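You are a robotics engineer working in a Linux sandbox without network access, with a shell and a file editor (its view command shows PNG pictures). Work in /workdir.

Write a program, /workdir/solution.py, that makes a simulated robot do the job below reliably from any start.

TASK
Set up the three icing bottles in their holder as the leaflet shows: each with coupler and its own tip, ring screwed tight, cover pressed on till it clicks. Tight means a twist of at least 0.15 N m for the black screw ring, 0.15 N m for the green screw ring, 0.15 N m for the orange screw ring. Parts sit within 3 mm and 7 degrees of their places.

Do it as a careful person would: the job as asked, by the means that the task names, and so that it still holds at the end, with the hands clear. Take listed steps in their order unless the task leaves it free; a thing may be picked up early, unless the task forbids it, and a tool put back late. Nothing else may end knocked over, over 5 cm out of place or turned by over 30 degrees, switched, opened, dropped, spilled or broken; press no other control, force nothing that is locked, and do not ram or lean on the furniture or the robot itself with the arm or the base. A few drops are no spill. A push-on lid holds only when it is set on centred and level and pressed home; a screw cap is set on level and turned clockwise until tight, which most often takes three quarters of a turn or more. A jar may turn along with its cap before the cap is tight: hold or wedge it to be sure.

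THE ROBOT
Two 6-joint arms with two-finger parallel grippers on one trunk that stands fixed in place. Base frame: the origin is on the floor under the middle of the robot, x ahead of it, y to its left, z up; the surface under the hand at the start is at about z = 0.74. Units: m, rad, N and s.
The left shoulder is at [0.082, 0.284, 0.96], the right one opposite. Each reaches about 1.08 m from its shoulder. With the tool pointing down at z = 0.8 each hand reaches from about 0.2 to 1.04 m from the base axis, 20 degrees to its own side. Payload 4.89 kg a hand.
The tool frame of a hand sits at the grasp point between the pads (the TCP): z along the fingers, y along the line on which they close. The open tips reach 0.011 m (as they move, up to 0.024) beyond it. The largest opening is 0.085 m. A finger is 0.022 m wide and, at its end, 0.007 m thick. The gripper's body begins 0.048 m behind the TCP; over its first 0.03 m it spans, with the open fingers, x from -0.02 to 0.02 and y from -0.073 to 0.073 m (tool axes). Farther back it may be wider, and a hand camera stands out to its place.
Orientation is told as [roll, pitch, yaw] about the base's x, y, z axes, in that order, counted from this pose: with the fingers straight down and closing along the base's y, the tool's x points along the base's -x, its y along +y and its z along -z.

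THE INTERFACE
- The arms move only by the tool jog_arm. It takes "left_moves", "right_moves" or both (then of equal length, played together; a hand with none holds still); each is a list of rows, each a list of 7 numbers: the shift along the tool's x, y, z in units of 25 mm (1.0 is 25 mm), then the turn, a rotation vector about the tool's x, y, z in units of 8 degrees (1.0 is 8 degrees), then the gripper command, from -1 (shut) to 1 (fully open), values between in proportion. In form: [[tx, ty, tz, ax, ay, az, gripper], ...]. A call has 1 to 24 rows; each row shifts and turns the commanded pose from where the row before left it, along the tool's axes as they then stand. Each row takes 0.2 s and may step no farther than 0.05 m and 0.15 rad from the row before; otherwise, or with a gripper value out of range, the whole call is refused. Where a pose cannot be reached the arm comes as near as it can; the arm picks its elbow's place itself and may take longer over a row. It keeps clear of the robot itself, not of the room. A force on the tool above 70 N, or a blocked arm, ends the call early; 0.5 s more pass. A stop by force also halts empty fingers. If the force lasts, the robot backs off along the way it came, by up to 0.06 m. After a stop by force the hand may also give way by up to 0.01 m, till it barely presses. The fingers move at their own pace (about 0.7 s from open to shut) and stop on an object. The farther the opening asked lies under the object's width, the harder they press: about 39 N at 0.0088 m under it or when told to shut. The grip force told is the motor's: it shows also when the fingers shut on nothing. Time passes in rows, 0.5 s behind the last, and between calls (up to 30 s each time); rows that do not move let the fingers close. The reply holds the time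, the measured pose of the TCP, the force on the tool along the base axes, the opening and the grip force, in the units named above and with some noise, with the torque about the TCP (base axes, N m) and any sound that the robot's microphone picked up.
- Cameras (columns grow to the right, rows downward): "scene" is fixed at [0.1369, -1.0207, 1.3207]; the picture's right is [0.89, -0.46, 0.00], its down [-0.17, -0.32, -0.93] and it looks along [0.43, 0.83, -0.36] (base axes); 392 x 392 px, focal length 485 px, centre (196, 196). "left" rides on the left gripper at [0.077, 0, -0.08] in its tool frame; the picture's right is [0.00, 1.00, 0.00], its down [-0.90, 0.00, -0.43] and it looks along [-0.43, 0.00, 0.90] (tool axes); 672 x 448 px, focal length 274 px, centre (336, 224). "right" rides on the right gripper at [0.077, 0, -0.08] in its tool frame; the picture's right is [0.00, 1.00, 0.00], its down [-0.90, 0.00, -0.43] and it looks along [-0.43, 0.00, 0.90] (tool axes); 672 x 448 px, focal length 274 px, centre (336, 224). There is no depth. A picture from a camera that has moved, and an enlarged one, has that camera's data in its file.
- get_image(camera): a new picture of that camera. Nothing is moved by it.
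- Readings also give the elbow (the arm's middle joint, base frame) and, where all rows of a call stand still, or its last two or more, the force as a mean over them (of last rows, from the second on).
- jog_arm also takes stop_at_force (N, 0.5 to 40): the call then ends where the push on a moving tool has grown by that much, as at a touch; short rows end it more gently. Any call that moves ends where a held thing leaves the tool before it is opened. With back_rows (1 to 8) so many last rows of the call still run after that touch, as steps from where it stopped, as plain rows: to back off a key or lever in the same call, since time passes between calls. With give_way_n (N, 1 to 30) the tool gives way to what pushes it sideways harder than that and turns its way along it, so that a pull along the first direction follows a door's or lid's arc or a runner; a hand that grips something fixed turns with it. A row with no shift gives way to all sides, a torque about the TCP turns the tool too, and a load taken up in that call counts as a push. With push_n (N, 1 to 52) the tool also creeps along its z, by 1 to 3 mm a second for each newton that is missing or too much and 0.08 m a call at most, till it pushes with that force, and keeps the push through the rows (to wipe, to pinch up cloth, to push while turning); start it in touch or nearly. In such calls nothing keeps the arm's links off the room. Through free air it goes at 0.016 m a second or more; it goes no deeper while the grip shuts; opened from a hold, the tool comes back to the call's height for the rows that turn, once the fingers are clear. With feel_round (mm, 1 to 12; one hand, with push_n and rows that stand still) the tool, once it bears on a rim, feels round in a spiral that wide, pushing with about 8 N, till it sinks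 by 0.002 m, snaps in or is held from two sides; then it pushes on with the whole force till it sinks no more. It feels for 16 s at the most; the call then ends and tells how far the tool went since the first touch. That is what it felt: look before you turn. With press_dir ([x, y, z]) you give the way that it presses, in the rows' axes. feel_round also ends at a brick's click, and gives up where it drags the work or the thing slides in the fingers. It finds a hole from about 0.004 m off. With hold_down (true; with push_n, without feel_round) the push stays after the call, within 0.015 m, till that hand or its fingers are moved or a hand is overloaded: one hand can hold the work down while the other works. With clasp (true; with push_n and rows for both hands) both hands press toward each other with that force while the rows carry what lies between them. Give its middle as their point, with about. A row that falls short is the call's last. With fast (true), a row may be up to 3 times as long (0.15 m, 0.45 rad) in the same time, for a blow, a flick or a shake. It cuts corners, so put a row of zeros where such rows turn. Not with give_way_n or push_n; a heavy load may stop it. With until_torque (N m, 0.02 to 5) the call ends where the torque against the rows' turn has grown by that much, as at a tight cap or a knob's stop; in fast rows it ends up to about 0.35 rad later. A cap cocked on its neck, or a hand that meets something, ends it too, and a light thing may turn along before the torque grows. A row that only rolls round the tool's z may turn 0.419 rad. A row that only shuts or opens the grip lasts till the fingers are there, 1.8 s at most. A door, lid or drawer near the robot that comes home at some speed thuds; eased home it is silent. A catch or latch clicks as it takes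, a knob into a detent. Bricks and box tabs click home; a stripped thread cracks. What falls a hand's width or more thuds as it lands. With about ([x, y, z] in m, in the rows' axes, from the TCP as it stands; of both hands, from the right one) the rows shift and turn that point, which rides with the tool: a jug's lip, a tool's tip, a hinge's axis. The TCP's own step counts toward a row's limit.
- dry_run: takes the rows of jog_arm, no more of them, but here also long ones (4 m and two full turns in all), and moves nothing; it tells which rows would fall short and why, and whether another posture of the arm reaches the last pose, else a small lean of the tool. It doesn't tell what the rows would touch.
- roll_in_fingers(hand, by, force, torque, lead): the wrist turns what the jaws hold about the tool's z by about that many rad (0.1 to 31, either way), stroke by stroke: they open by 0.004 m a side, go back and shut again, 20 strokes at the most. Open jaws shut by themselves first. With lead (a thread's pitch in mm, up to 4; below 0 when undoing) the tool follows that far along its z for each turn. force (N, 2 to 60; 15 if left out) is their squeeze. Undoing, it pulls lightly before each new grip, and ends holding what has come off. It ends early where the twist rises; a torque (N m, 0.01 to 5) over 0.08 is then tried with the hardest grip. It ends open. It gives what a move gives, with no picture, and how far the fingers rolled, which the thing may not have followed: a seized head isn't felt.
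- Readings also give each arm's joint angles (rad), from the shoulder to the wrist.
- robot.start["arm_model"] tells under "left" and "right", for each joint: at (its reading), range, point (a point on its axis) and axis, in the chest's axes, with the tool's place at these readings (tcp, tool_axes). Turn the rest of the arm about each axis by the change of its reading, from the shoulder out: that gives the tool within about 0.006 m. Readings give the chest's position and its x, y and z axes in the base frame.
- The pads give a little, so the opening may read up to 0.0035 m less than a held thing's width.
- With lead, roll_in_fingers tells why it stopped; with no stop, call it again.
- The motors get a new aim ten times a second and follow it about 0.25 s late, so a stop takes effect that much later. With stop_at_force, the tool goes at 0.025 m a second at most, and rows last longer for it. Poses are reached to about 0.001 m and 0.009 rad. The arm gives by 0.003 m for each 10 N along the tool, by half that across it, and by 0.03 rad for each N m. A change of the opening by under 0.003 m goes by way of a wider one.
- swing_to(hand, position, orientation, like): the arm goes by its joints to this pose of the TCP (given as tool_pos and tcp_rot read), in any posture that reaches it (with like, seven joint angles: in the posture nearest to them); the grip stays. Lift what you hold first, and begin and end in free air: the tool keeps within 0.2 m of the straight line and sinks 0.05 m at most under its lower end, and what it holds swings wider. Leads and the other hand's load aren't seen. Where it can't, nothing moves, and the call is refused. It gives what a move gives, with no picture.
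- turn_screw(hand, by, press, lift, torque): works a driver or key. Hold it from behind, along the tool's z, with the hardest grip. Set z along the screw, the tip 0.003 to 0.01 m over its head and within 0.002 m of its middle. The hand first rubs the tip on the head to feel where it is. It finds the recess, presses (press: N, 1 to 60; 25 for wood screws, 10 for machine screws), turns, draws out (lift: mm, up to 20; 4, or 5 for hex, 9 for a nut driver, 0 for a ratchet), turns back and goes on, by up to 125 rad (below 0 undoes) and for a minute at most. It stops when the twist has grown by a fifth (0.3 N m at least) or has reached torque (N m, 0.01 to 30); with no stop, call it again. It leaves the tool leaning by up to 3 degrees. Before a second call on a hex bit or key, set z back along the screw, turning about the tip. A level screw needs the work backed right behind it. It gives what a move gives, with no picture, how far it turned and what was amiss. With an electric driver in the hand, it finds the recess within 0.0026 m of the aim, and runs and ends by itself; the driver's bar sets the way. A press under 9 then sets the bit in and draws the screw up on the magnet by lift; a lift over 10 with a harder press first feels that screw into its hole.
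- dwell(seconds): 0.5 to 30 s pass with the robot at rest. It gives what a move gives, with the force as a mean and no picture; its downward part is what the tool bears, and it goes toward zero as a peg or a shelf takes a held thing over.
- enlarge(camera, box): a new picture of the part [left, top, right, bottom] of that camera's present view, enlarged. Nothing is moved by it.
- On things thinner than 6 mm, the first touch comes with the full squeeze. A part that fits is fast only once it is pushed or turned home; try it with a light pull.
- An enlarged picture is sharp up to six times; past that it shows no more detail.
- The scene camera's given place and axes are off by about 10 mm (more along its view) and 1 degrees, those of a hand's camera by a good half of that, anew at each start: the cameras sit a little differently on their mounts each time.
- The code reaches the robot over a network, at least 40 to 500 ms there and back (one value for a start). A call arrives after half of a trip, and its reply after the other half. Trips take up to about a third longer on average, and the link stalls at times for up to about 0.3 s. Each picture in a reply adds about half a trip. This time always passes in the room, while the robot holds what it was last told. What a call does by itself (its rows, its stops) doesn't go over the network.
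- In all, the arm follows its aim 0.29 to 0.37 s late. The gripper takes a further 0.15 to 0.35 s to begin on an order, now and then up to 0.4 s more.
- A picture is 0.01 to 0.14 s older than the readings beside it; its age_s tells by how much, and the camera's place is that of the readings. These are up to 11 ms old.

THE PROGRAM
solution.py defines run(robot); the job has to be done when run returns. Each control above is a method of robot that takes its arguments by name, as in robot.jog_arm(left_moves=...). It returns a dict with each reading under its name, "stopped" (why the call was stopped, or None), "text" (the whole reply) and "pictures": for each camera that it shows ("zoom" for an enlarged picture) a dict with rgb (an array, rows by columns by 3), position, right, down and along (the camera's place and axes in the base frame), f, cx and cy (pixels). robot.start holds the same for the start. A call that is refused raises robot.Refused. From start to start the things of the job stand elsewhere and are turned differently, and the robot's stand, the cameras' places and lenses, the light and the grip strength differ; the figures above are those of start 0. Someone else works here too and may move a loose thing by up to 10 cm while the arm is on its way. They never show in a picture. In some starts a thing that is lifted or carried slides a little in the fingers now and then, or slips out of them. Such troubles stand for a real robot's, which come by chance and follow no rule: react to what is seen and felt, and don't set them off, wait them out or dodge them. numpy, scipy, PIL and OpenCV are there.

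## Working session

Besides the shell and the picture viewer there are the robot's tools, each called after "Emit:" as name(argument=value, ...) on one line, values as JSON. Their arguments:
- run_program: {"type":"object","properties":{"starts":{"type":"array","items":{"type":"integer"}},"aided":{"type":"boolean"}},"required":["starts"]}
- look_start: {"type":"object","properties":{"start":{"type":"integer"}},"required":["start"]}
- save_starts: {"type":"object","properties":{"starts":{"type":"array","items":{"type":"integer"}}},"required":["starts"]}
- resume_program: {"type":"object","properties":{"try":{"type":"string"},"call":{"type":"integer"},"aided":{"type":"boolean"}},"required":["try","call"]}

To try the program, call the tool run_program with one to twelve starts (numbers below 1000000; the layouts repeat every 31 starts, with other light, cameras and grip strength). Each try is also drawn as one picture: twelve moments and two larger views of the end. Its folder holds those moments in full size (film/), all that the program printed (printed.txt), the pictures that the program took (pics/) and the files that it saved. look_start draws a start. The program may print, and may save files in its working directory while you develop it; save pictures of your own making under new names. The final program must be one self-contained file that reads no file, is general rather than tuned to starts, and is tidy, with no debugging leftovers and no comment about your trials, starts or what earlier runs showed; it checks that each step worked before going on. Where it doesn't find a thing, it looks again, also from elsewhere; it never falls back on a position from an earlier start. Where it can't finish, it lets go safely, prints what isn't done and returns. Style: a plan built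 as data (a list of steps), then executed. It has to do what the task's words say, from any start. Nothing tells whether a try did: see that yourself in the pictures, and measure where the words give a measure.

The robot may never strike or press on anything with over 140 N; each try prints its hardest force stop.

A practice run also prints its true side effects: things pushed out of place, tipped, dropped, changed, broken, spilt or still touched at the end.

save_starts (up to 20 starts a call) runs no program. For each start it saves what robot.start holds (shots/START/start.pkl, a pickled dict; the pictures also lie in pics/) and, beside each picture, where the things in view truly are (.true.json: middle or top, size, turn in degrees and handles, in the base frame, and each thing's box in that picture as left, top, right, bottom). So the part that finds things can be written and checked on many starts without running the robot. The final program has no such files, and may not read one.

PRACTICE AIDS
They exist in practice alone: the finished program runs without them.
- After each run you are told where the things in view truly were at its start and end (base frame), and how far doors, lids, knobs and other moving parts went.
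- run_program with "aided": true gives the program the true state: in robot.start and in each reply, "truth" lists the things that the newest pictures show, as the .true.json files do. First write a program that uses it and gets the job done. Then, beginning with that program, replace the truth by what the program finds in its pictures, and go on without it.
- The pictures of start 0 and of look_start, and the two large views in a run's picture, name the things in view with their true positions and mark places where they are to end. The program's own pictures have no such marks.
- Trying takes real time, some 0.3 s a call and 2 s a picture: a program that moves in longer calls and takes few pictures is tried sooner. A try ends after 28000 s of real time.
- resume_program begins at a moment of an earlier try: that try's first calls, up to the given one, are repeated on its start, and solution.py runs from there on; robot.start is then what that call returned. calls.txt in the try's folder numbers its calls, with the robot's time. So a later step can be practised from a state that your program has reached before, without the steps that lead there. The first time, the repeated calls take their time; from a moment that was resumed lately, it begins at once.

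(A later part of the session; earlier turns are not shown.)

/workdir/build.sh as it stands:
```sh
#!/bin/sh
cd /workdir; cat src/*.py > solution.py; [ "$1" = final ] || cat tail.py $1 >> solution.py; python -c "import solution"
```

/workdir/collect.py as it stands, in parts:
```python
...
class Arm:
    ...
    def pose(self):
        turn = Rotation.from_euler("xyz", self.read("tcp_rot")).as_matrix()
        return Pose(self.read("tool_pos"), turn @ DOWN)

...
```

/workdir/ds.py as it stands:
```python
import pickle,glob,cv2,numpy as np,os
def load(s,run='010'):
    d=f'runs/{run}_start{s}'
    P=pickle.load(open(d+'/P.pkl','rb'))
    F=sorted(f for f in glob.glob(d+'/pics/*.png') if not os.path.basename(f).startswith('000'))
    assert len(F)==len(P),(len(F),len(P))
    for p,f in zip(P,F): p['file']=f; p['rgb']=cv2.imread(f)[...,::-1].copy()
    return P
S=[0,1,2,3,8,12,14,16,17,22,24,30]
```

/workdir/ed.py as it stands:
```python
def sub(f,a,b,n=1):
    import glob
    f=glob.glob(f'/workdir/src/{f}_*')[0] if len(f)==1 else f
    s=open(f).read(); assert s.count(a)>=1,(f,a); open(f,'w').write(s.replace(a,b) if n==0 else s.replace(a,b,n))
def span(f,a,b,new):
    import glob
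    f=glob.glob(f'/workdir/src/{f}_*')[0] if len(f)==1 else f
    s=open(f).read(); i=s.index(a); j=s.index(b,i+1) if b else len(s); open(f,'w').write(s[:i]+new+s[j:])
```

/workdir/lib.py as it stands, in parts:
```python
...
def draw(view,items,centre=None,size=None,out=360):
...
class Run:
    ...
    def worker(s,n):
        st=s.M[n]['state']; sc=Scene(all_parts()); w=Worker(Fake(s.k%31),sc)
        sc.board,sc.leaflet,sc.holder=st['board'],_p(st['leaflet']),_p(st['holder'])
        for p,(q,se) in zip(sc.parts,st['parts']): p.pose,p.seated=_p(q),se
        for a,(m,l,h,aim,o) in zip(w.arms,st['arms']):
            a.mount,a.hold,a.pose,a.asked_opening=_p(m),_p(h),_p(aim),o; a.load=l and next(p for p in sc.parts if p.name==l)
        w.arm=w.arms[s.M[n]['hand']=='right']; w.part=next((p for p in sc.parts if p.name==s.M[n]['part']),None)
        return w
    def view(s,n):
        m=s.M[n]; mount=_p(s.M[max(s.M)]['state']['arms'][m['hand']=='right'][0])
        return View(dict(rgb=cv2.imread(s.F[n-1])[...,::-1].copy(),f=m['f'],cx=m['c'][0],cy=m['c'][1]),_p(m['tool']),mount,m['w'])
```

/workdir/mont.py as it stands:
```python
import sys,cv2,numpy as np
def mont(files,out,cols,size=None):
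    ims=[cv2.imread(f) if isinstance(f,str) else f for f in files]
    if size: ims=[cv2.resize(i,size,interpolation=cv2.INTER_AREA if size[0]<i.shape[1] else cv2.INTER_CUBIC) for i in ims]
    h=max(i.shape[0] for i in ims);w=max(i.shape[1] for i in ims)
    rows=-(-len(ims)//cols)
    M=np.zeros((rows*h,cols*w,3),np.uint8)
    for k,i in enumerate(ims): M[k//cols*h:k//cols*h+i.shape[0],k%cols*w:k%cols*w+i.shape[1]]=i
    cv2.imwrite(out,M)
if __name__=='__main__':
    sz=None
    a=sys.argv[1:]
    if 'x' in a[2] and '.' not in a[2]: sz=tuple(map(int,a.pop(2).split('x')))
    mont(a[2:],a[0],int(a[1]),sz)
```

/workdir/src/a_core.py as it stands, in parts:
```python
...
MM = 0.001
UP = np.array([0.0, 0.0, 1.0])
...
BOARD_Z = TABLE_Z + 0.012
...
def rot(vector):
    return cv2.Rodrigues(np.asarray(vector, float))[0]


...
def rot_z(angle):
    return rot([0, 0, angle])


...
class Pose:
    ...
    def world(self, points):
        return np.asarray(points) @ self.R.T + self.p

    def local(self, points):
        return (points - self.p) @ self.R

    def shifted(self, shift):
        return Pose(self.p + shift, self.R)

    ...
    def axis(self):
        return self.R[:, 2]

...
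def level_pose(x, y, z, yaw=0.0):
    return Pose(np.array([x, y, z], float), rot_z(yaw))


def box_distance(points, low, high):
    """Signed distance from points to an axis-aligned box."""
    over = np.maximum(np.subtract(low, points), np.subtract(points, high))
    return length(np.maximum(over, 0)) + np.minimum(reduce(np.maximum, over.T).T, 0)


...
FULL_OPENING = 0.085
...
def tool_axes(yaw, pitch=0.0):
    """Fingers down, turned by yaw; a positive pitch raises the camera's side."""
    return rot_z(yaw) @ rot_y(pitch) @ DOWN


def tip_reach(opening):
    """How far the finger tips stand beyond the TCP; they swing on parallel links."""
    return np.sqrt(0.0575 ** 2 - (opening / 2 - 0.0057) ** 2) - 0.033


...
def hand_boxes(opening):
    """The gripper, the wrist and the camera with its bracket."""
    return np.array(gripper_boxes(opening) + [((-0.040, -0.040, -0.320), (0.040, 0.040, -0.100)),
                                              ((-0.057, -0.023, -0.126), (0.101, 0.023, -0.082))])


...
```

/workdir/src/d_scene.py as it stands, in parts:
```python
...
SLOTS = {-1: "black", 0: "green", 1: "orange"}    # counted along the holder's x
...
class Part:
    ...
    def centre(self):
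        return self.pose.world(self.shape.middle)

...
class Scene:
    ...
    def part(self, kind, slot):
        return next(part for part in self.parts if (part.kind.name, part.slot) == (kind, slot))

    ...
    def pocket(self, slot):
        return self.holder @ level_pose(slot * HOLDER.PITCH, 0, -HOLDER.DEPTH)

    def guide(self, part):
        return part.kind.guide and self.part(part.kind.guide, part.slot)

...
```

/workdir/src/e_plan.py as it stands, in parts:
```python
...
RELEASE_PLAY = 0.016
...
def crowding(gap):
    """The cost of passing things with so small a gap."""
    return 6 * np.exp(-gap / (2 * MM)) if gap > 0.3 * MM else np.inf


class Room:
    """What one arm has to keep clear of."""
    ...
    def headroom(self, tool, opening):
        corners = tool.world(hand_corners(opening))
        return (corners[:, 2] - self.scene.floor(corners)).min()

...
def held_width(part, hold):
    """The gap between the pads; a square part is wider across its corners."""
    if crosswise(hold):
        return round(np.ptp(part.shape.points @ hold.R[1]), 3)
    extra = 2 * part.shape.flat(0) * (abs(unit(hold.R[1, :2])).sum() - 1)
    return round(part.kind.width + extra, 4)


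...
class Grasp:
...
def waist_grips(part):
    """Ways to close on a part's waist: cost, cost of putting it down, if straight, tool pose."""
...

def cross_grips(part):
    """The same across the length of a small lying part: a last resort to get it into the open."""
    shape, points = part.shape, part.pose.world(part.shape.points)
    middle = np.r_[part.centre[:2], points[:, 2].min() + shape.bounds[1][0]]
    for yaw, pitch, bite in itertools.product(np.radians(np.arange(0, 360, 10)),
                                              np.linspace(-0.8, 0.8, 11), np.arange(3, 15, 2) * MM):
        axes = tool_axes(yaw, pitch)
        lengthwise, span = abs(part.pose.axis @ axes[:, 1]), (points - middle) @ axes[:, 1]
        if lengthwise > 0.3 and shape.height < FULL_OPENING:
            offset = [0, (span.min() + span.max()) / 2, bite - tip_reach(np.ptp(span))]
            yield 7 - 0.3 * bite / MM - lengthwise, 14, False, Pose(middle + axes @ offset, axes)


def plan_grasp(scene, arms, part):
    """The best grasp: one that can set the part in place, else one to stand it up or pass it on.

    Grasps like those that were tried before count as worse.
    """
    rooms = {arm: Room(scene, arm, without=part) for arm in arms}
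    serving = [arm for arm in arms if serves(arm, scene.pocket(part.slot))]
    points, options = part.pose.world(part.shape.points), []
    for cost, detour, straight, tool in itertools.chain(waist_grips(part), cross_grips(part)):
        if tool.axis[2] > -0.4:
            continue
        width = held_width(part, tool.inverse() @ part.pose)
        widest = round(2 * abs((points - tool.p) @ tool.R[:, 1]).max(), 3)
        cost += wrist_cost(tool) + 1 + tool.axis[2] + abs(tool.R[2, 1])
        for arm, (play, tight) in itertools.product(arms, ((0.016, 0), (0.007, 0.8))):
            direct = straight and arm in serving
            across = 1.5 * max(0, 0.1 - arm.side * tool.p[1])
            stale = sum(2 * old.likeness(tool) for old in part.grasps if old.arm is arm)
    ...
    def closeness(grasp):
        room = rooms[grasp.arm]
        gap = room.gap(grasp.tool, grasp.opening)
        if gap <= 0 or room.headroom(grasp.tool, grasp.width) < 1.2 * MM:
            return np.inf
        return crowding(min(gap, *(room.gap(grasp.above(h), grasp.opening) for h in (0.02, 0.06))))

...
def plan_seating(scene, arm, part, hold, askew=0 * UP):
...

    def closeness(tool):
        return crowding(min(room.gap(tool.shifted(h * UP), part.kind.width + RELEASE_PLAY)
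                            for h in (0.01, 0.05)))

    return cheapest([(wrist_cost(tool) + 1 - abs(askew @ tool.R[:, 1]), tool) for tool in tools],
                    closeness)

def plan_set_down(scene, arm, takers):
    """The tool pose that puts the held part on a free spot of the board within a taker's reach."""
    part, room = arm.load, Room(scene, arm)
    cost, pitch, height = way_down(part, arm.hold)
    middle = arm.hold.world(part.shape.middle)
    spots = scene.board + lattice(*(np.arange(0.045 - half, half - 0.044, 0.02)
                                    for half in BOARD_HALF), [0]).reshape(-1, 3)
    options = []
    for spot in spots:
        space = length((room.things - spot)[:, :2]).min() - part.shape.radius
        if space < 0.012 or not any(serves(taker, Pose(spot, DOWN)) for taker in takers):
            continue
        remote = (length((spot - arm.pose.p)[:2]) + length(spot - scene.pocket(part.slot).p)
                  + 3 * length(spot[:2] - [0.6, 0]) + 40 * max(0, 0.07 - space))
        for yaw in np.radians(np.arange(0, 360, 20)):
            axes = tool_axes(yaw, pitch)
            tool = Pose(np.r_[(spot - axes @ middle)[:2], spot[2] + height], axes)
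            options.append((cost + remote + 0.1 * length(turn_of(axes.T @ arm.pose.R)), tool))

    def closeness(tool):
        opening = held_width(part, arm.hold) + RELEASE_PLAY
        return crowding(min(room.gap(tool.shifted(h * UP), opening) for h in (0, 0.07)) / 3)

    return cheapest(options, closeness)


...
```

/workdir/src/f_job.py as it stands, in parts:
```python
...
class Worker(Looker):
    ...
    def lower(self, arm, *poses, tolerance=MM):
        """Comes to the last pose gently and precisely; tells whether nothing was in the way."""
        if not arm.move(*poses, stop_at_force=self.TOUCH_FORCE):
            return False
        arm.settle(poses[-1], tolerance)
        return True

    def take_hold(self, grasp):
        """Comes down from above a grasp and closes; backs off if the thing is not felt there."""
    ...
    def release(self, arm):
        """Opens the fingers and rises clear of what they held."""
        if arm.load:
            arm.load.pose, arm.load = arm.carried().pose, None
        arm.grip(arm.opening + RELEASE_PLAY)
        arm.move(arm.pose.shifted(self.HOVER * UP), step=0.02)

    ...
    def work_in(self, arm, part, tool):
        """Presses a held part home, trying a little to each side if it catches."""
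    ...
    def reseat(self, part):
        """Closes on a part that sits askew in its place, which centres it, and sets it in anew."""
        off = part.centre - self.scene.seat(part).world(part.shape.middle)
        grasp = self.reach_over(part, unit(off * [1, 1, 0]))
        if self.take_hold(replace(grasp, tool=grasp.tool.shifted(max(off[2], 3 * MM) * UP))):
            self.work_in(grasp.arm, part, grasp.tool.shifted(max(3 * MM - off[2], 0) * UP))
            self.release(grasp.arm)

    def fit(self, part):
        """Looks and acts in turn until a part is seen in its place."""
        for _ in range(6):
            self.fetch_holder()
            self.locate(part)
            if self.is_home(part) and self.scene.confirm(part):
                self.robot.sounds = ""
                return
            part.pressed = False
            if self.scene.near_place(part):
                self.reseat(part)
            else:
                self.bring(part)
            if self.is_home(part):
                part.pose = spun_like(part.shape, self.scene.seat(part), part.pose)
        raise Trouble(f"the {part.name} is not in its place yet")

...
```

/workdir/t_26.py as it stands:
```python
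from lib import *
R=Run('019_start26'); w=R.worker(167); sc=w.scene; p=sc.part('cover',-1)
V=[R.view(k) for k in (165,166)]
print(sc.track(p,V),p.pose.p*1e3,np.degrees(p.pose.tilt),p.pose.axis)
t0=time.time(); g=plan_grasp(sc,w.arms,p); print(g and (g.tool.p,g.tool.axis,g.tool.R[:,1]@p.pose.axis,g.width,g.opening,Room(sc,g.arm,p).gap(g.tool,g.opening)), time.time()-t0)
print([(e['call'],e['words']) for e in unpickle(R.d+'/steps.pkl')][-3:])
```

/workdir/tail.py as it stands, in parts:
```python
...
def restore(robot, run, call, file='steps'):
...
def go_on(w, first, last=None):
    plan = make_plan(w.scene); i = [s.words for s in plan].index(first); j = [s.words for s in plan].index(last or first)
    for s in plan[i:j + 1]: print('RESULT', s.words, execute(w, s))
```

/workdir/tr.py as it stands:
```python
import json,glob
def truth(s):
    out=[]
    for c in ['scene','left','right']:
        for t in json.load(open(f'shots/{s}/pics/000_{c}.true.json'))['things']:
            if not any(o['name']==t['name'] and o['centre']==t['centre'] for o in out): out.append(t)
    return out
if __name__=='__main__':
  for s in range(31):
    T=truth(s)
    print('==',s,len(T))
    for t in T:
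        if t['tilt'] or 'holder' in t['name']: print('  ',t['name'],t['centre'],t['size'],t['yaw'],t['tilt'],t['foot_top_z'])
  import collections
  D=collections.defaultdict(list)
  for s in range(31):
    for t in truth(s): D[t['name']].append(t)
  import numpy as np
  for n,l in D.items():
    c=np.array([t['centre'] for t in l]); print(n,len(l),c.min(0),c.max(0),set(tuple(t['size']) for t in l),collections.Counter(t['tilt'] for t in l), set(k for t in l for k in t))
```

```bash
cd /workdir && ./build.sh final; for d in runs/023*; do echo == $d; grep -v "^[.t#g!-] " $d/o.txt | grep -v "was stopped on its way\|has slipped" | uniq -c | cut -c6-120; done
```

```text
== runs/023_start0
 1 DROP hover black bottle [755.4 128.4 890.8]
 1 reseat black bottle
 1 DROP way green bottle [758.6 41.6 900.0]
 1 fit the green bottle: the green bottle has moved
 1 DROP way orange bottle [764.3 -39.5 937.5]
 1 DROP hover coupler for the black bottle [755.0 128.8 921.6]
 1 reseat coupler for the black bottle
 1 DROP way coupler for the green bottle [759.6 41.9 931.9]
 1 fit the coupler for the orange bottle: the fingers missed the coupler for the orange bottle
 1 DROP way coupler for the orange bottle [760.1 -39.7 932.1]
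 1 DROP way silver round tip [759.0 129.0 942.4]
 1 DROP way gold grass tip [763.2 13.0 941.5]
 1 fit the gold grass tip: the gold grass tip did not come up
 1 DROP hover black ring [755.8 127.2 930.3]
 1 reseat black ring
 1 DROP hover green ring [759.6 44.3 930.5]
 1 reseat green ring
 1 DROP way orange ring [761.0 -40.5 938.3]
 1 DROP hover black cover [755.0 127.0 931.6]
 1 reseat black cover
 3 fit the green cover: the green cover is not in its place yet
 1 DROP hover orange cover [762.4 -39.4 932.0]
 1 reseat orange cover
== runs/023_start11
 1 DROP hover black bottle [681.6 3.4 890.6]
 1 reseat black bottle
 1 DROP way green bottle [681.7 -82.2 899.3]
 1 DROP way coupler for the black bottle [679.8 3.6 930.9]
 1 DROP way coupler for the green bottle [680.9 -82.6 930.8]
 1 DROP way silver round tip [681.2 2.2 944.6]
 1 reseat silver round tip
 1 DROP way black ring [679.8 4.0 939.1]
 1 DROP way green ring [680.8 -81.8 940.7]
 1 reseat green ring
 1 DROP way orange ring [683.3 -164.7 942.6]
 1 reseat orange ring
 1 DROP way black cover [682.1 2.5 941.2]
 1 reseat black cover
 1 DROP way green cover [681.2 -82.5 942.1]
 3 fit the green cover: the fingers have no room at the green cover
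 1 FAILED fit the green cover
== runs/023_start18
 1 DROP way black bottle [510.9 307.6 864.4]
 1 DROP way orange bottle [539.3 -30.4 936.1]
 1 fit the coupler for the black bottle: the coupler for the black bottle has moved
 1 DROP way coupler for the black bottle [535.9 139.1 930.8]
 1 DROP way coupler for the green bottle [541.0 52.5 933.1]
 4 fit the coupler for the orange bottle: the coupler for the orange bottle is not to be seen
 1 FAILED fit the coupler for the orange bottle
 1 DROP way silver round tip [534.1 139.6 943.7]
 1 Traceback (most recent call last):
 1   File "solution.py", line 1930, in run
 1     try: _run(SPY)
 1          ~~~~^^^^^
 1   File "solution.py", line 1970, in _run
 1     if not execute(w, replace(s, attempts=4)):
 1            ~~~~~~~^^^^^^^^^^^^^^^^^^^^^^^^^^^
 1   File "solution.py", line 1899, in w
 1     b = before and before(*a, **k); r = f(*a, **k); after(r, b, *a, **k); return r
 1                                         ~^^^^^^^^^
 1   File "solution.py", line 1851, in execute
 1     worker.let_go()
 1     ~~~~~~~~~~~~~^^
 1   File "solution.py", line 1815, in let_go
 1     part.pose = self.scene.landing(part)
 1                 ~~~~~~~~~~~~~~~~~~^^^^^^
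 1   File "solution.py", line 921, in landing
 1     return next((seat for seat in self.open_seats(part) if length(seat.p[:2] - spot) < 0.02),
 1                                   ~~~~~~~~~~~~~~~^^^^^^
 1   File "solution.py", line 915, in open_seats
 1     return [self.seat(other) for other in self.parts
 1             ~~~~~~~~~^^^^^^^
 1   File "solution.py", line 910, in seat
 1     x, y, _ = guide.pose.p if guide else pocket.p
 1               ^^^^^^^^^^^^
 1 AttributeError: 'NoneType' object has no attribute 'p'
== runs/023_start29
 1 DROP way green bottle [665.5 -61.8 899.8]
 1 DROP way coupler for the black bottle [665.5 20.5 930.5]
 1 DROP hover coupler for the green bottle [666.6 -60.8 922.1]
 6 reseat coupler for the green bottle
 1 fit the coupler for the green bottle: the coupler for the green bottle is not in its place yet
 6 reseat coupler for the green bottle
 1 fit the coupler for the green bottle: the coupler for the green bottle is not in its place yet
 1 reseat coupler for the green bottle
 1 DROP way silver round tip [666.6 21.6 943.5]
 1 reseat silver round tip
 1 DROP way black ring [666.4 23.2 940.6]
 1 fit the black ring: the fingers have no room at the black ring
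 1 fit the black ring: the fingers missed the black ring
 1 fit the black ring: the fingers have no room at the black ring
 1 FAILED fit the black ring
 1 DROP way orange ring [664.5 -147.9 940.4]
 1 reseat orange ring
 1 DROP hover green cover [665.7 -62.2 932.5]
 1 reseat green cover
== runs/023_start3
 1 DROP way black bottle [619.4 45.6 937.7]
 1 DROP hover green bottle [628.5 -75.8 891.7]
 1 reseat green bottle
 1 DROP way orange bottle [623.0 -159.3 936.7]
 1 DROP way coupler for the black bottle [634.0 7.1 932.6]
 1 DROP hover coupler for the orange bottle [626.0 -158.7 922.1]
 6 reseat coupler for the orange bottle
 1 fit the coupler for the orange bottle: the coupler for the orange bottle is not in its place yet
 6 reseat coupler for the orange bottle
 1 fit the coupler for the orange bottle: the coupler for the orange bottle is not in its place yet
 6 reseat coupler for the orange bottle
 1 fit the coupler for the orange bottle: the coupler for the orange bottle is not in its place yet
 1 FAILED fit the coupler for the orange bottle
 1 DROP way silver round tip [524.3 123.5 832.4]
 1 DROP way gold grass tip [628.2 -76.2 941.3]
 1 reseat gold grass tip
 1 DROP way black ring [632.4 7.5 939.9]
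 1 reseat black ring
 1 DROP hover green ring [629.5 -73.9 931.6]
 1 reseat green ring
 1 DROP way green cover [635.5 -100.3 940.9]
== runs/023_start4
 1 DROP way black bottle [730.4 91.3 903.0]
 1 DROP hover coupler for the black bottle [730.5 92.5 922.1]
 1 DROP way coupler for the orange bottle [728.9 -77.8 932.9]
 6 reseat coupler for the orange bottle
 1 fit the coupler for the orange bottle: the coupler for the orange bottle is not in its place yet
 1 reseat coupler for the orange bottle
 1 DROP hover silver round tip [731.1 91.7 933.9]
 1 reseat silver round tip
 1 DROP hover gold grass tip [730.9 8.3 934.5]
 1 reseat gold grass tip
 1 DROP way pink star tip [727.5 -73.9 941.7]
 1 fit the pink star tip: the pink star tip did not come up
 1 DROP way black ring [731.0 92.3 938.7]
 1 reseat black ring
 1 DROP way orange ring [720.7 -104.0 940.7]
 1 DROP way black cover [729.6 92.6 944.8]
 1 reseat black cover
 1 DROP hover green cover [731.1 8.8 933.1]
 1 reseat green cover
== runs/023_start5
 1 DROP way black bottle [663.5 19.8 900.4]
 1 fit the black bottle: the black bottle has moved
 1 DROP way orange bottle [492.7 15.7 898.5]
 1 DROP way coupler for the orange bottle [496.6 10.9 931.4]
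 6 reseat coupler for the orange bottle
 1 fit the coupler for the orange bottle: the coupler for the orange bottle is not in its place yet
 6 reseat coupler for the orange bottle
 1 fit the coupler for the orange bottle: the coupler for the orange bottle is not in its place yet
 6 reseat coupler for the orange bottle
 1 fit the coupler for the orange bottle: the coupler for the orange bottle is not in its place yet
 1 FAILED fit the coupler for the orange bottle
 1 DROP way silver round tip [663.6 17.7 940.8]
 1 DROP hover gold grass tip [579.2 14.9 934.0]
 1 reseat gold grass tip
 1 fit the black ring: the black ring has moved
 1 DROP hover black ring [662.5 19.7 929.8]
 1 reseat black ring
 1 DROP way green ring [643.1 -90.4 939.1]
 1 DROP way black cover [661.3 22.5 941.5]
 1 reseat black cover
== runs/023_start6
 1 DROP way black bottle [480.5 167.7 898.3]
 1 DROP way green bottle [461.0 86.8 940.3]
 1 DROP way orange bottle [442.2 51.9 936.4]
 3 fit the orange bottle: the orange bottle is not to be seen
 1 FAILED fit the orange bottle
 1 DROP hover silver round tip [480.7 172.1 934.1]
 1 reseat silver round tip
 1 DROP way gold grass tip [458.4 89.8 942.0]
 1 DROP way black ring [482.0 171.0 945.3]
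 1 Traceback (most recent call last):
 1   File "solution.py", line 1930, in run
 1     try: _run(SPY)
 1          ~~~~^^^^^
 1   File "solution.py", line 1970, in _run
 1     if not execute(w, replace(s, attempts=4)):
 1            ~~~~~~~^^^^^^^^^^^^^^^^^^^^^^^^^^^
 1   File "solution.py", line 1899, in w
 1     b = before and before(*a, **k); r = f(*a, **k); after(r, b, *a, **k); return r
 1                                         ~^^^^^^^^^
 1   File "solution.py", line 1851, in execute
 1     worker.let_go()
 1     ~~~~~~~~~~~~~^^
 1   File "solution.py", line 1815, in let_go
 1     part.pose = self.scene.landing(part)
 1                 ~~~~~~~~~~~~~~~~~~^^^^^^
 1   File "solution.py", line 921, in landing
 1     return next((seat for seat in self.open_seats(part) if length(seat.p[:2] - spot) < 0.02),
 1                                   ~~~~~~~~~~~~~~~^^^^^^
 1   File "solution.py", line 915, in open_seats
 1     return [self.seat(other) for other in self.parts
 1             ~~~~~~~~~^^^^^^^
 1   File "solution.py", line 910, in seat
 1     x, y, _ = guide.pose.p if guide else pocket.p
 1               ^^^^^^^^^^^^
 1 AttributeError: 'NoneType' object has no attribute 'p'
```

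```bash
cd /workdir && grep -A22 "DROP way coupler for the orange" runs/023_start5/o.txt | grep -v "swing_to" | sed "s/jog_arm //; s/stop_at_force/saf/; s/'//g" | cut -c1-170; echo; grep -A60 "DROP hover coupler for the orange" runs/023_start3/o.txt | grep "^t.*track"| cut -c1-170;  grep -A60 "DROP hover coupler for the green" runs/023_start29/o.txt | grep "^t.*track"| cut -c1-170; echo; awk '/fit the green cover real/{f=1} f' runs/023_start0/o.txt | grep "^g\|still" | cut -c1-130 | head -24
```

```text
DROP way coupler for the orange bottle [496.6 10.9 931.4]
fit the coupler for the orange bottle: the arm was stopped on its way
. c364 p127 729s l {} [496.6 10.9 931.4] F[0.6 0.0 -0.5] M[-0.03 -0.01 0.04] w36.5   
. c365 p127 730s l {} [496.0 11.7 981.4] F[0.4 0.2 -0.1] M[-0.02 0.01 -0.02] w36.5   
. c366 p127 733s l {} [491.3 66.9 955.6] F[0.3 -0.6 0.5] M[-0.01 0.0 0.02] w85.1   
. c368 p128 736s l {} [493.9 -43.9 958.7] F[-0.4 0.1 -0.6] M[0.02 0.03 0.03] w85.1   
t c369 p129 736s track coupler for t True 2 0.81 0.83 [495.5 11.3 844.0] t0.0 d[-0.4 0.1 -0.0]   TRUE tip coupler [0.5 -0.3 -0.5] t0
reseat coupler for the orange bottle
. c370 p129 741s l {} [492.8 10.3 930.4] F[-0.7 -0.2 0.0] M[-0.02 -0.02 0.02] w42.5   
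t c371 p130 741s holder True [0.99 0.18] [-0.43 0.08 -0.0] -0.08
. c372 p130 744s l {saf: 8} [497.2 11.1 875.7] F[-0.6 -1.2 -0.4] M[0.01 0.01 0.0] w42.5   
. c374 p130 747s l {} [495.8 11.2 878.4] F[-1.2 0.5 3.7] M[0.01 0.05 0.0] w20.4   
. c375 p130 749s l {} [495.7 11.1 877.0] F[-0.1 0.0 -0.4] M[0.02 -0.03 0.02] w42.4   
. c376 p130 750s l {} [495.1 11.3 927.3] F[0.4 0.2 0.0] M[0.0 0.03 0.04] w42.4   
. c377 p130 754s l {} [491.7 66.0 955.8] F[-0.1 0.1 0.5] M[-0.02 0.0 0.01] w85.2   
. c379 p131 756s l {} [489.5 -44.3 955.4] F[-0.7 0.3 0.1] M[-0.02 -0.04 0.02] w85.2   
t c380 p132 756s track coupler for t True 2 0.79 0.82 [495.4 11.3 844.0] t0.0 d[-0.1 -0.1 -0.0]   TRUE tip coupler [0.6 -0.3 -0.5] t0
reseat coupler for the orange bottle
. c381 p132 760s l {} [496.5 10.8 934.0] F[-0.2 0.4 0.5] M[-0.02 0.01 -0.04] w42.9   
t c382 p133 760s holder True [0.96 0.29] [0.01 -0.07 -0.0] 0.03
. c383 p133 763s l {saf: 8} [495.3 12.3 876.2] F[0.1 -0.1 0.1] M[-0.01 0.01 0.0] w42.9   

t c434 p143 860s track orange bottle True 1 0.64 [626.5 -158.9 760.0] t0.0 d[0.7 -0.0 0.0] seat[1.5 0.1 -0.0]  TRUE orange icing [-0.5 -0.1 0.0] t0
t c440 p145 870s track coupler for t True 2 0.81 0.81 [625.7 -158.7 844.0] t0.0 d[-0.8 0.2 -0.0]   TRUE tip coupler [0.3 -0.3 -0.5] t0
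t c451 p148 895s track coupler for t True 2 0.83 0.83 [625.1 -159.0 844.0] t0.0 d[-0.6 -0.4 -0.0]   TRUE tip coupler [-0.1 0.0 -0.5] t0
t c462 p151 917s track coupler for t True 2 0.78 0.81 [625.0 -158.2 844.0] t0.0 d[-0.1 0.8 0.0]   TRUE tip coupler [-0.0 0.2 -0.5] t0
t c473 p154 938s track coupler for t True 2 0.83 0.86 [624.9 -158.6 844.0] t0.0 d[-0.1 -0.4 -0.0]   TRUE tip coupler [0.1 -0.4 -0.5] t0
t c484 p157 960s track coupler for t True 2 0.84 0.84 [625.2 -159.0 844.0] t0.0 d[0.3 -0.4 -0.0]   TRUE tip coupler [-0.2 0.0 -0.5] t0
t c329 p117 648s track green bottle True 1 0.63 [666.7 -62.1 760.0] t0.0 d[0.4 0.2 0.0] seat[0.6 0.0 -0.0]  TRUE green icing  [-0.7 0.1 0.0] t0
t c335 p119 657s track coupler for t True 2 0.89 0.89 [666.3 -62.5 844.0] t0.0 d[-0.4 -0.4 -0.0]   TRUE tip coupler [-0.3 0.5 -0.5] t0
t c346 p122 675s track coupler for t True 2 0.91 0.90 [666.7 -61.6 844.0] t0.0 d[0.4 0.9 -0.0]   TRUE tip coupler [0.3 0.6 -0.5] t0
t c357 p125 693s track coupler for t True 2 0.87 0.89 [666.6 -61.7 844.0] t0.0 d[-0.1 -0.1 0.0]   TRUE tip coupler [0.4 -0.3 -0.5] t0
t c368 p128 711s track coupler for t True 2 0.85 0.85 [666.6 -62.0 844.0] t0.0 d[0.0 -0.3 -0.0]   TRUE tip coupler [0.4 -0.0 -0.5] t0
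t c379 p131 730s track coupler for t True 2 0.87 0.88 [664.7 -62.2 844.0] t0.0 d[-1.9 -0.2 -0.0]   TRUE tip coupler [0.3 0.2 -0.5] t0

g c1079 p325 2144s grasp green cover right direct=False lean35 hold145 open46 [942.0 -89.2 782.1]
t c1084 p326 2161s still True 0.91  TRUE green tip co [0.4 0.6 0.3] t180
g c1102 p330 2200s grasp green cover left direct=False lean7 hold-100 open46 [607.4 -7.7 787.1]
t c1106 p331 2220s still True 0.86  TRUE green tip co [-0.5 0.5 0.5] t108
g c1122 p335 2247s grasp green cover right direct=False lean13 hold-95 open46 [610.0 -6.0 786.8]
t c1126 p336 2265s still True 0.91  TRUE green tip co [-0.5 0.0 0.5] t108
g c1142 p340 2292s grasp green cover right direct=False lean7 hold100 open46 [608.6 -4.9 787.1]
t c1145 p341 2305s still True 0.84  TRUE green tip co [-0.7 -0.2 0.5] t108
g c1162 p345 2338s grasp green cover left direct=False lean7 hold100 open46 [607.7 -5.3 787.1]
t c1167 p346 2358s still True 0.90  TRUE green tip co [-0.8 0.4 0.5] t108
g c1184 p350 2390s grasp green cover left direct=False lean28 hold-135 open46 [594.5 -6.1 785.1]
t c1186 p351 2399s still True 0.88  TRUE green tip co [-0.7 -0.0 0.5] t108
g c1202 p355 2427s grasp green cover left direct=False lean33 hold-75 open46 [616.7 -6.7 784.3]
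t c1204 p356 2436s still True 0.85  TRUE green tip co [-0.2 -0.3 0.5] t108
g c1220 p360 2464s grasp green cover right direct=False lean32 hold140 open46 [596.5 -8.5 784.3]
t c1225 p361 2484s still True 0.91  TRUE green tip co [-1.1 0.5 0.5] t108
g c1242 p365 2516s grasp green cover left direct=False lean33 hold140 open46 [594.8 -6.1 784.3]
t c1247 p366 2536s still True 0.91  TRUE green tip co [-0.4 0.1 0.5] t108
g c1264 p370 2569s grasp green cover right direct=False lean33 hold-75 open46 [616.4 -6.7 784.3]
t c1268 p371 2587s still True 0.88  TRUE green tip co [-0.9 -0.3 0.5] t108
g c1284 p375 2614s grasp green cover right direct=False lean19 hold-120 open46 [600.0 -12.4 786.3]
t c1286 p376 2624s still True 0.90  TRUE green tip co [-0.8 0.1 0.5] t108
g c1302 p380 2653s grasp green cover right direct=False lean16 hold-115 open46 [603.1 -2.8 786.6]
t c1304 p381 2662s still True 0.89  TRUE green tip co [-0.3 0.1 0.5] t108
```

```bash
cd /workdir && cat > e_.py <<'E'
from ed import *
sub('d','guide.pose.p if guide else pocket.p','guide.pose.p if guide and guide.seated else pocket.p')
span('e','def cross_grips','def plan_grasp','''def cross_grips(part):
    """The same across a small part's length: a last resort to get it into the open."""
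    shape, points = part.shape, part.pose.world(part.shape.points)
    middle = np.r_[part.centre[:2], (points[:, 2].min() + points[:, 2].max()) / 2]
    for yaw, pitch, roll in itertools.product(np.radians(np.arange(0, 360, 10)),
                                              np.linspace(-0.8, 0.8, 11), np.linspace(-0.6, 0.6, 7)):
        axes = tool_axes(yaw, pitch) @ rot([roll, 0, 0])
        lengthwise, span = abs(part.pose.axis @ axes[:, 1]), (points - middle) @ axes[:, 1]
        if lengthwise < 0.3 or shape.height > FULL_OPENING:
            continue
        for bite in np.arange(0, 15, 3) * MM:
            offset = [0, (span.min() + span.max()) / 2, bite - tip_reach(np.ptp(span))]
            yield 7 - 0.3 * bite / MM - lengthwise, 14, False, Pose(middle + axes @ offset, axes)


''')
sub('e','''    def closeness(tool):
        opening = held_width(part, arm.hold) + RELEASE_PLAY
        return crowding(min(room.gap(tool.shifted(h * UP), opening) for h in (0, 0.07)) / 3)
''','''    def closeness(tool):
        opening = held_width(part, arm.hold) + RELEASE_PLAY
        gap = min(room.gap(tool.shifted(h * UP), opening) for h in (0, 0.07))
        return crowding(gap / 3) + 2 * (not can_stand_up(room, tool @ arm.hold, opening))
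''')
sub('e','def plan_set_down','''def can_stand_up(room, pose, opening):
    """Whether a part stands, or lies so that the hand can lean in over its top to take it."""
    heading, spot = np.arctan2(pose.axis[1], pose.axis[0]), np.r_[pose.p[:2], BOARD_Z + 0.025]
    return pose.tilt < 0.5 or any(
        room.gap(Pose(spot + out * rot_z(heading)[:, 0], tool_axes(heading, 0.9)), opening) > 0.015
        for out in (0.03,))


def plan_set_down''')
span('e','def can_stand_up','def plan_set_down','''def can_stand_up(room, pose, opening):
    """Whether a part stands, or lies so that the hand can lean in over its top to take it."""
    frame = level_pose(*pose.p[:2], BOARD_Z, np.arctan2(pose.axis[1], pose.axis[0]))
    tool = frame @ Pose(np.array([0.03, 0, 0.03]), tool_axes(0, 0.9))
    return pose.tilt < 0.5 or room.gap(tool, opening) > 0.015


''')
span('f','        if self.take_hold(replace(grasp, tool=grasp.tool.shifted(max(off','    def fit(','''        for rise in (max(off[2], 2 * MM), 0):
            if self.take_hold(replace(grasp, tool=grasp.tool.shifted(rise * UP))):
                self.work_in(grasp.arm, part, grasp.tool.shifted(max(rise - off[2], 0) * UP))
                self.release(grasp.arm)
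                return

''')
E
python e_.py; cat > t_btw.py <<'E'
from lib import *
for name,kind,slot in (('023_start11','cover',0),('023_start29','ring',-1)):
    R=Run(name); 
    ns=[n for n in R.M if R.M[n]['part']==f'{SLOTS[slot]} {kind}']; n=ns[-1]; w=R.worker(n); sc=w.scene; p=sc.part(kind,slot)
    t0=time.time(); g=plan_grasp(sc,w.arms,p); print(p.centre*1e3,np.degrees(p.pose.tilt),p.pose.axis, g and (g.tool.p*1e3,g.tool.axis,g.tool.R[:,1],g.width,g.opening,Room(sc,g.arm,p).gap(g.tool,g.opening)), time.time()-t0)
    cv2.imwrite(f'/tmp/{name}.png',np.hstack([draw(R.view(k),[(p.shape,p.pose)],p.centre,.045,330) for k in ns[-2:]]))
    print([(n,R.M[n]['call']) for n in ns])
cv2.imwrite('v/a.png',np.hstack([cv2.imread(f'/tmp/023_start{k}.png') for k in (11,29)]))
E
python t_btw.py;  grep -A150 "DROP way black ring" runs/023_start29/o.txt | grep "^t.*track\|^g\|^!\|^fit\|find"| cut -c1-150 | head -24; python t_plan.py 0 3 22 30
```

```text
[ 688.93 -121.26  797.58] 109.82646765245269 [-0.94 -0.   -0.34] (array([ 679.19, -121.26,  821.68]), array([ 0.39, -0.  , -0.92]), array([-0.92,  0.  , -0.39]), np.float64(0.037), np.float64(0.053), np.float64(0.004193166466255838)) 218.37388610839844
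[(228, 801), (229, 803), (230, 805), (231, 807), (232, 809), (233, 819), (234, 821), (240, 833), (241, 835), (242, 837), (243, 839), (244, 841), (245, 843), (246, 845), (247, 847), (248, 849), (249, 851), (250, 853), (251, 855)]
[673.33 -21.02 794.8 ] 180.0 [ 0.  0. -1.] None 85.72948575019836
[(199, 628), (200, 630), (201, 632), (202, 634), (203, 636), (204, 646), (205, 648), (211, 660), (212, 662), (213, 664), (214, 666), (215, 668), (216, 670), (217, 672), (218, 674), (219, 676), (225, 690), (226, 692), (227, 694), (228, 696)]
fit the black ring: the arm was stopped on its way
t c648 p205 1182s track black ring False 2 0.16 0.25 max0.43 [665.9 22.6 849.5] t0.0 d[0.0 0.0 0.0]   TRUE tip coupler [1.1 -0.6 -5.5] t0
t c658 p210 1200s find 5 2cpu [('black ring', '[673.1 -21.1 805.8] t180.0')]
t c662 p212 1209s track black ring True 2 0.66 0.71 max0.44 [673.2 -20.9 805.8] t180.0 d[0.1 0.3 0.0]   TRUE black screw  [-0.2 -0.1 0.2] t180
t c666 p214 1215s track black ring True 2 0.64 0.68 max0.44 [673.3 -21.1 805.8] t180.0 d[0.1 -0.2 0.0]   TRUE black screw  [-0.3 0.1 0.2] t180
g c666 p214 1215s grasp black ring None
fit the black ring: the fingers have no room at the black ring
t c670 p216 1250s track black ring True 2 0.62 0.70 max0.49 [672.3 -21.1 806.6] t179.1 d[-1.0 -0.0 0.8]   TRUE black screw  [0.5 0.1 -0.6] t180
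t c674 p218 1256s track black ring True 2 0.70 0.69 max0.45 [672.3 -20.9 806.6] t179.1 d[-0.1 0.2 -0.0]   TRUE black screw  [0.6 -0.1 -0.6] t180
g c674 p218 1256s grasp black ring right direct=False lean65 hold-115 open53 [670.6 -4.5 806.3]
! c677 p219 1295s jog_arm r {'stop_at_force': 8} [672.2 -4.6 825.5] F[0.1 0.6 1.1] M[0.05 0.0 0.02] w53.2   stopped in row 4 (right hand): the force o
t c688 p224 1312s find 5 2cpu [('black ring', '[673.1 -20.9 805.8] t180.0')]
fit the black ring: the fingers missed the black ring
t c692 p226 1320s track black ring True 2 0.64 0.69 max0.47 [673.3 -21.0 805.8] t180.0 d[0.2 -0.1 0.0]   TRUE black screw  [-0.3 0.0 0.2] t180
t c696 p228 1326s track black ring True 2 0.64 0.69 max0.48 [673.1 -20.9 805.8] t180.0 d[-0.2 0.2 0.0]   TRUE black screw  [-0.1 -0.1 0.2] t180
g c696 p228 1326s grasp black ring None
fit the black ring: the fingers have no room at the black ring
t c700 p230 1363s track green ring True 2 0.86 0.86 [828.9 -306.1 752.0] t0.0 d[-0.0 -0.0 -0.0]   TRUE green screw  [0.1 0.1 0.0] t0
t c704 p232 1368s track green ring True 2 0.87 0.86 [828.7 -306.1 752.0] t0.0 d[-0.2 0.0 0.0]   TRUE green screw  [0.3 0.1 -0.0] t0
g c704 p232 1368s grasp green ring right direct=True lean0 hold-0 open53 [828.7 -306.1 778.1]
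t c713 p235 1385s track green bottle True 1 0.86 [667.4 -62.1 760.0] t0.0 d[0.5 -0.1 -0.0] seat[1.1 -0.1 -0.0]  TRUE green icing  [-0.4 0.1 0.0] t0
t c726 p238 1404s track green ring True 2 0.86 0.86 [666.5 -61.6 849.5] t0.0 d[-0.8 0.6 0.0]   TRUE green screw  [0.5 -0.4 -0.5] t0
! c739 p239 1513s roll_in_fingers r {'by': 8} [665.6 -61.9 871.1] F[-0.3 0.0 -0.6] M[-0.01 0.0 -0.01] w55.2 2.775  the twist at the wrist rose to the 
t c745 p241 1521s track green ring True 2 0.83 0.85 [666.1 -61.8 842.0] t0.0 d[-1.3 0.6 0.0] seat[-1.3 0.6 -7.5]  TRUE green screw  [-0.1 -0.2 0.0] t0
== 0 ['l', 'lr', 'lr']
  black bottle   l tilt 90 hold -45 lean 45 gap 30.0 open 60 [ 0.    0.   10.14] -> tilt 0 drop 0.3 3 3 3s
  green cover    r tilt 180 hold 145 lean 35 gap 9.2 open 46 [-0.    0.   18.74] -> tilt 92 drop 0.3 3 3 4s
  green cover    r tilt 92 hold 50 lean 42 gap 15.5 open 46 [-3.83  0.   21.96] -> tilt 0 drop 0.3 3 3 2s
== 3 ['lr', 'lr', 'lr']
  silver round t r tilt 107 hold 100 lean 7 gap 2.5 open 37 [-5.   -0.   21.42] -> tilt 108 drop 0.3 3 3 6s
  silver round t l tilt 108 hold 70 lean 38 gap 27.0 open 37 [-0.   -0.   21.42] -> tilt 7 drop 6.0 3 3 3s
  pink star tip  r tilt 101 hold -40 lean 61 gap 9.9 open 37 [-2.5   0.   21.42] -> tilt 0 drop 7.1 3 3 2s
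== 22 ['lr', 'lr', 'lr']
  silver round t r tilt 109 hold -110 lean 1 gap 24.5 open 37 [ 0.    0.   21.42] -> tilt 108 drop 0.3 3 3 2s
  silver round t r tilt 108 hold 70 lean 38 gap 10.3 open 37 [ 0.    0.   21.42] -> tilt 7 drop 6.0 3 3 3s
  black ring     r tilt 26 hold 0 lean 26 gap 5.8 open 53 [-0.   -0.   18.15] direct 3 3 1s
  orange cover   r tilt 179 hold 135 lean 44 gap 28.9 open 46 [ 0.    0.   18.74] -> tilt 92 drop 0.3 3 3 3s
  orange cover   r tilt 92 hold 50 lean 42 gap 18.3 open 46 [-3.83  0.   21.96] -> tilt 0 drop 0.3 3 3 2s
== 30 ['lr', 'lr', 'lr']
  green bottle   l tilt 90 hold -110 lean 20 gap 30.0 open 60 [-0.    0.   10.14] -> tilt 90 drop 0.3 3 3 3s
  green bottle   l tilt 90 hold -45 lean 45 gap 30.0 open 60 [-0.   -0.   10.14] -> tilt 0 drop 0.3 3 3 2s
  coupler for th l tilt 0 hold -5 lean 5 gap 18.0 open 43 [-0.   0.  20.5] -> tilt 0 drop 0.3 3 3 2s
  black ring     r tilt 33 hold 0 lean 33 gap 5.9 open 53 [ 0.    0.   18.15] direct 3 3 1s
  green ring     r tilt 33 hold 0 lean 33 gap 5.3 open 53 [ 0.    0.   18.15] direct 3 3 1s
  orange ring    r tilt 28 hold -35 lean 17 gap 8.1 open 53 [ 0.    0.   18.15] -> tilt 7 drop 1.1 3 3 2s
```

View /workdir/v/a.png

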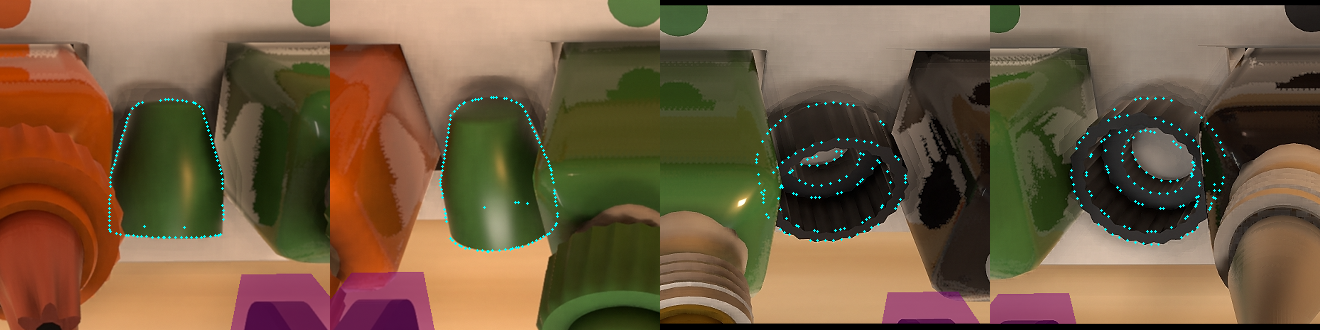

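```bash
cd /workdir && cat > t_btw2.py <<'E'
from lib import *
for name,kind,slot in (('023_start11','cover',0),('023_start29','ring',-1)):
    R=Run(name); 
    ns=[n for n in R.M if R.M[n]['part']==f'{SLOTS[slot]} {kind}']; n=ns[-1]; w=R.worker(n); sc=w.scene; p=sc.part(kind,slot)
    room=Room(sc,w.arms[1],p); points=p.pose.world(p.shape.points); middle = np.r_[p.centre[:2], (points[:, 2].min() + points[:, 2].max()) / 2]
    print(sc.holder.local(p.centre)*1e3)
    for roll in (-.6,-.45,-.3,0,.3,.45,.6):
      for bite in (.003,.009):
        axes=tool_axes(sc.holder.yaw)@rot([roll,0,0]); span=(points-middle)@axes[:,1]
        tool=Pose(middle+axes@[0,(span.min()+span.max())/2,bite-tip_reach(np.ptp(span))],axes); o=round(np.ptp(span)+.007,3); b=hand_boxes(o)
        print(roll,bite,o,round(room.headroom(tool,o)*1e3,1),(box_distance(tool.local(room.points)[:,None],b[:,0],b[:,1]).min(0)*1e3).round())
t0=time.time(); [room.gap(tool,o) for _ in range(100)]; print(time.time()-t0)
E
python t_btw2.py; grep -c "^g.*None" runs/0{14,15,19,22}_*/o.txt | grep -v ":0"
```

```text
[40.06  7.91 13.78]
-0.6 0.003 0.046 -2.2 [ 8.  7. 12. 11.  8. 13.  2. 14. 15. 25. 15. 22. 41. 28.]
-0.6 0.009 0.046 -7.1 [ 8.  7. 12.  9.  8. 11.  2. 11. 13. 21. 10. 17. 35. 24.]
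-0.45 0.003 0.044 1.9 [ 8.  7. 13. 10.  8. 11.  3. 10. 13. 21.  4. 18. 36. 19.]
-0.45 0.009 0.044 -3.5 [ 8.  7. 13. 10.  9. 10.  3.  8. 12. 16.  1. 12. 30. 13.]
-0.3 0.003 0.044 6.1 [ 9.  7. 15. 11. 11.  8.  5.  8. 12. 18. -0. 10. 33. 15.]
-0.3 0.009 0.044 0.4 [ 9.  7. 15. 10.  9.  8.  5.  4. 11. 13. -5.  7. 27.  9.]
0 0.003 0.047 14.9 [15.  5. 21. 10. 18.  2. 17.  6. 14. 12.  3. -1. 32. 14.]
0 0.009 0.047 8.9 [10.  7. 15. 10. 16.  2. 15. -0. 13. 11.  2. -5. 26.  8.]
0.3 0.003 0.048 4.6 [ 6.  6.  9.  7. 25.  7. 26.  2. 28. 13. 25.  9. 36. 20.]
0.3 0.009 0.048 -1.1 [ 5.  6.  3.  7. 24.  2. 23.  2. 23. 12. 20.  6. 30. 15.]
0.45 0.003 0.048 -0.4 [ 5.  7.  3.  7. 29.  8. 30.  2. 34. 16. 32. 21. 42. 31.]
0.45 0.009 0.048 -5.8 [ 5.  7. -2.  7. 27.  6. 27.  2. 30. 13. 27. 17. 36. 27.]
0.6 0.003 0.046 -4.7 [ 5.  7. -2.  9. 27.  8. 33.  2. 41. 20. 39. 29. 51. 45.]
0.6 0.009 0.046 -9.7 [ 5.  7. -2.  9. 21.  8. 28.  2. 38. 16. 35. 23. 45. 40.]
[-40.9    7.41  11.  ]
-0.6 0.003 0.046 -6.7 [ 8.  8. 12. 11. 11. 13.  7. 13. 15. 28. 13. 24. 38. 27.]
-0.6 0.009 0.046 -11.7 [ 8.  8. 12. 10.  8. 10.  7. 10. 14. 22.  9. 20. 32. 22.]
-0.45 0.003 0.046 -3.4 [ 9.  8. 14. 12.  9. 12.  8. 10. 14. 23.  2. 18. 32. 16.]
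-0.45 0.009 0.046 -8.8 [ 9.  8. 14. 11.  7.  9.  4.  8. 13. 19. -0. 13. 26. 11.]
-0.3 0.003 0.046 0.4 [10.  8. 16. 12. 10.  9.  7.  6. 13. 17. -3.  8. 28. 10.]
-0.3 0.009 0.046 -5.3 [10.  8. 16. 11.  8.  8.  5.  5. 12. 15. -4.  6. 22.  4.]
0 0.003 0.044 9.0 [12.  8. 15. 12. 13.  6. 11.  5. 14. 13.  0. -4. 26.  8.]
0 0.009 0.044 3.0 [ 9.  8.  9. 12. 12.  5.  9.  1. 13. 12. -1. -5. 21.  2.]
0.3 0.003 0.046 0.4 [10.  8.  4. 10. 20.  9. 19.  7. 27. 14. 21.  4. 32. 17.]
0.3 0.009 0.046 -5.3 [10.  8.  3. 10. 19.  6. 17.  5. 22. 13. 18.  1. 26. 12.]
0.45 0.003 0.046 -3.4 [10.  8.  3. 10. 23. 10. 23.  7. 33. 15. 29. 15. 39. 28.]
0.45 0.009 0.046 -8.8 [10.  8.  3. 10. 21.  7. 20.  6. 29. 14. 25. 11. 33. 23.]
0.6 0.003 0.046 -6.7 [ 9.  8.  2. 10. 22. 11. 26.  7. 37. 18. 37. 26. 49. 39.]
0.6 0.009 0.046 -11.7 [ 9.  8.  2. 10. 16.  8. 23.  7. 31. 15. 31. 22. 43. 35.]
0.029531478881835938
runs/019_start26/o.txt:36
```

```bash
cd /workdir && cat > e_.py <<'E'
from ed import *
span('e','def cross_grips','def plan_grasp','''def cross_grips(part, holder):
    """The same across a small part's length: a last resort to get it into the open."""
    shape, points = part.shape, part.pose.world(part.shape.points)
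    middle = np.r_[part.centre[:2], (points[:, 2].min() + points[:, 2].max()) / 2]
    leans = [(0, pitch, 0) for pitch in np.linspace(-0.8, 0.8, 11)] + [(0.3, 0, 0), (-0.3, 0, 0)]
    for yaw, lean in itertools.product(np.radians(np.arange(0, 360, 10)), leans):
        axes = tool_axes(holder.yaw + yaw) @ rot(lean)
        lengthwise, span = abs(part.pose.axis @ axes[:, 1]), (points - middle) @ axes[:, 1]
        if lengthwise < 0.25 or shape.height > FULL_OPENING:
            continue
        for bite in np.arange(-1, 14, 2) * MM:
            offset = [0, (span.min() + span.max()) / 2, bite - tip_reach(np.ptp(span))]
            yield 7 - 0.3 * bite / MM - lengthwise, 14, False, Pose(middle + axes @ offset, axes)


''')
sub('e','''    for cost, detour, straight, tool in itertools.chain(waist_grips(part), cross_grips(part)):
''','''    for cost, detour, straight, tool in (*waist_grips(part), *cross_grips(part, scene.holder)):
''')
E
python e_.py; python t_btw.py | cut -c1-330 | grep -v "^\[("; python t_26.py; cat > x.py <<'E'
def _run(robot):
    run, call, words = {1: ('023_start11', 835, 'fit the green cover'), 0: ('023_start29', 662, 'fit the black ring')}[robot.start['time_s'] > 1400]
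    w = restore(robot, run, call, 'meta')
    go_on(w, words)
E
./build.sh x.py
```

```text
[ 688.93 -121.26  797.58] 109.82646765245269 [-0.94 -0.   -0.34] (array([ 698.68, -119.48,  820.19]), array([-0.29, -0.05, -0.96]), array([ 0.94,  0.17, -0.3 ]), np.float64(0.041), np.float64(0.057), np.float64(0.0034427549088459075)) 114.13381218910217
[673.33 -21.02 794.8 ] 180.0 [ 0.  0. -1.] (array([679.26, -21.03, 817.88]), array([-0.3 ,  0.  , -0.96]), array([-0.96,  0.  ,  0.3 ]), np.float64(0.039), np.float64(0.055), np.float64(0.004432793077132396)) 61.66657757759094
True [ 891.16 -362.63  761.58] 105.85812401969652 [-0.84 -0.46 -0.27]
(array([ 0.88, -0.38,  0.77]), array([ 0.08,  0.45, -0.89]), np.float64(0.7511791553903745), np.float64(0.041), np.float64(0.057), np.float64(0.009724344699674176)) 4.069467306137085
[(505, 'screw the orange ring tight'), (524, 'fit the black cover'), (1386, 'take the hands away')]
```

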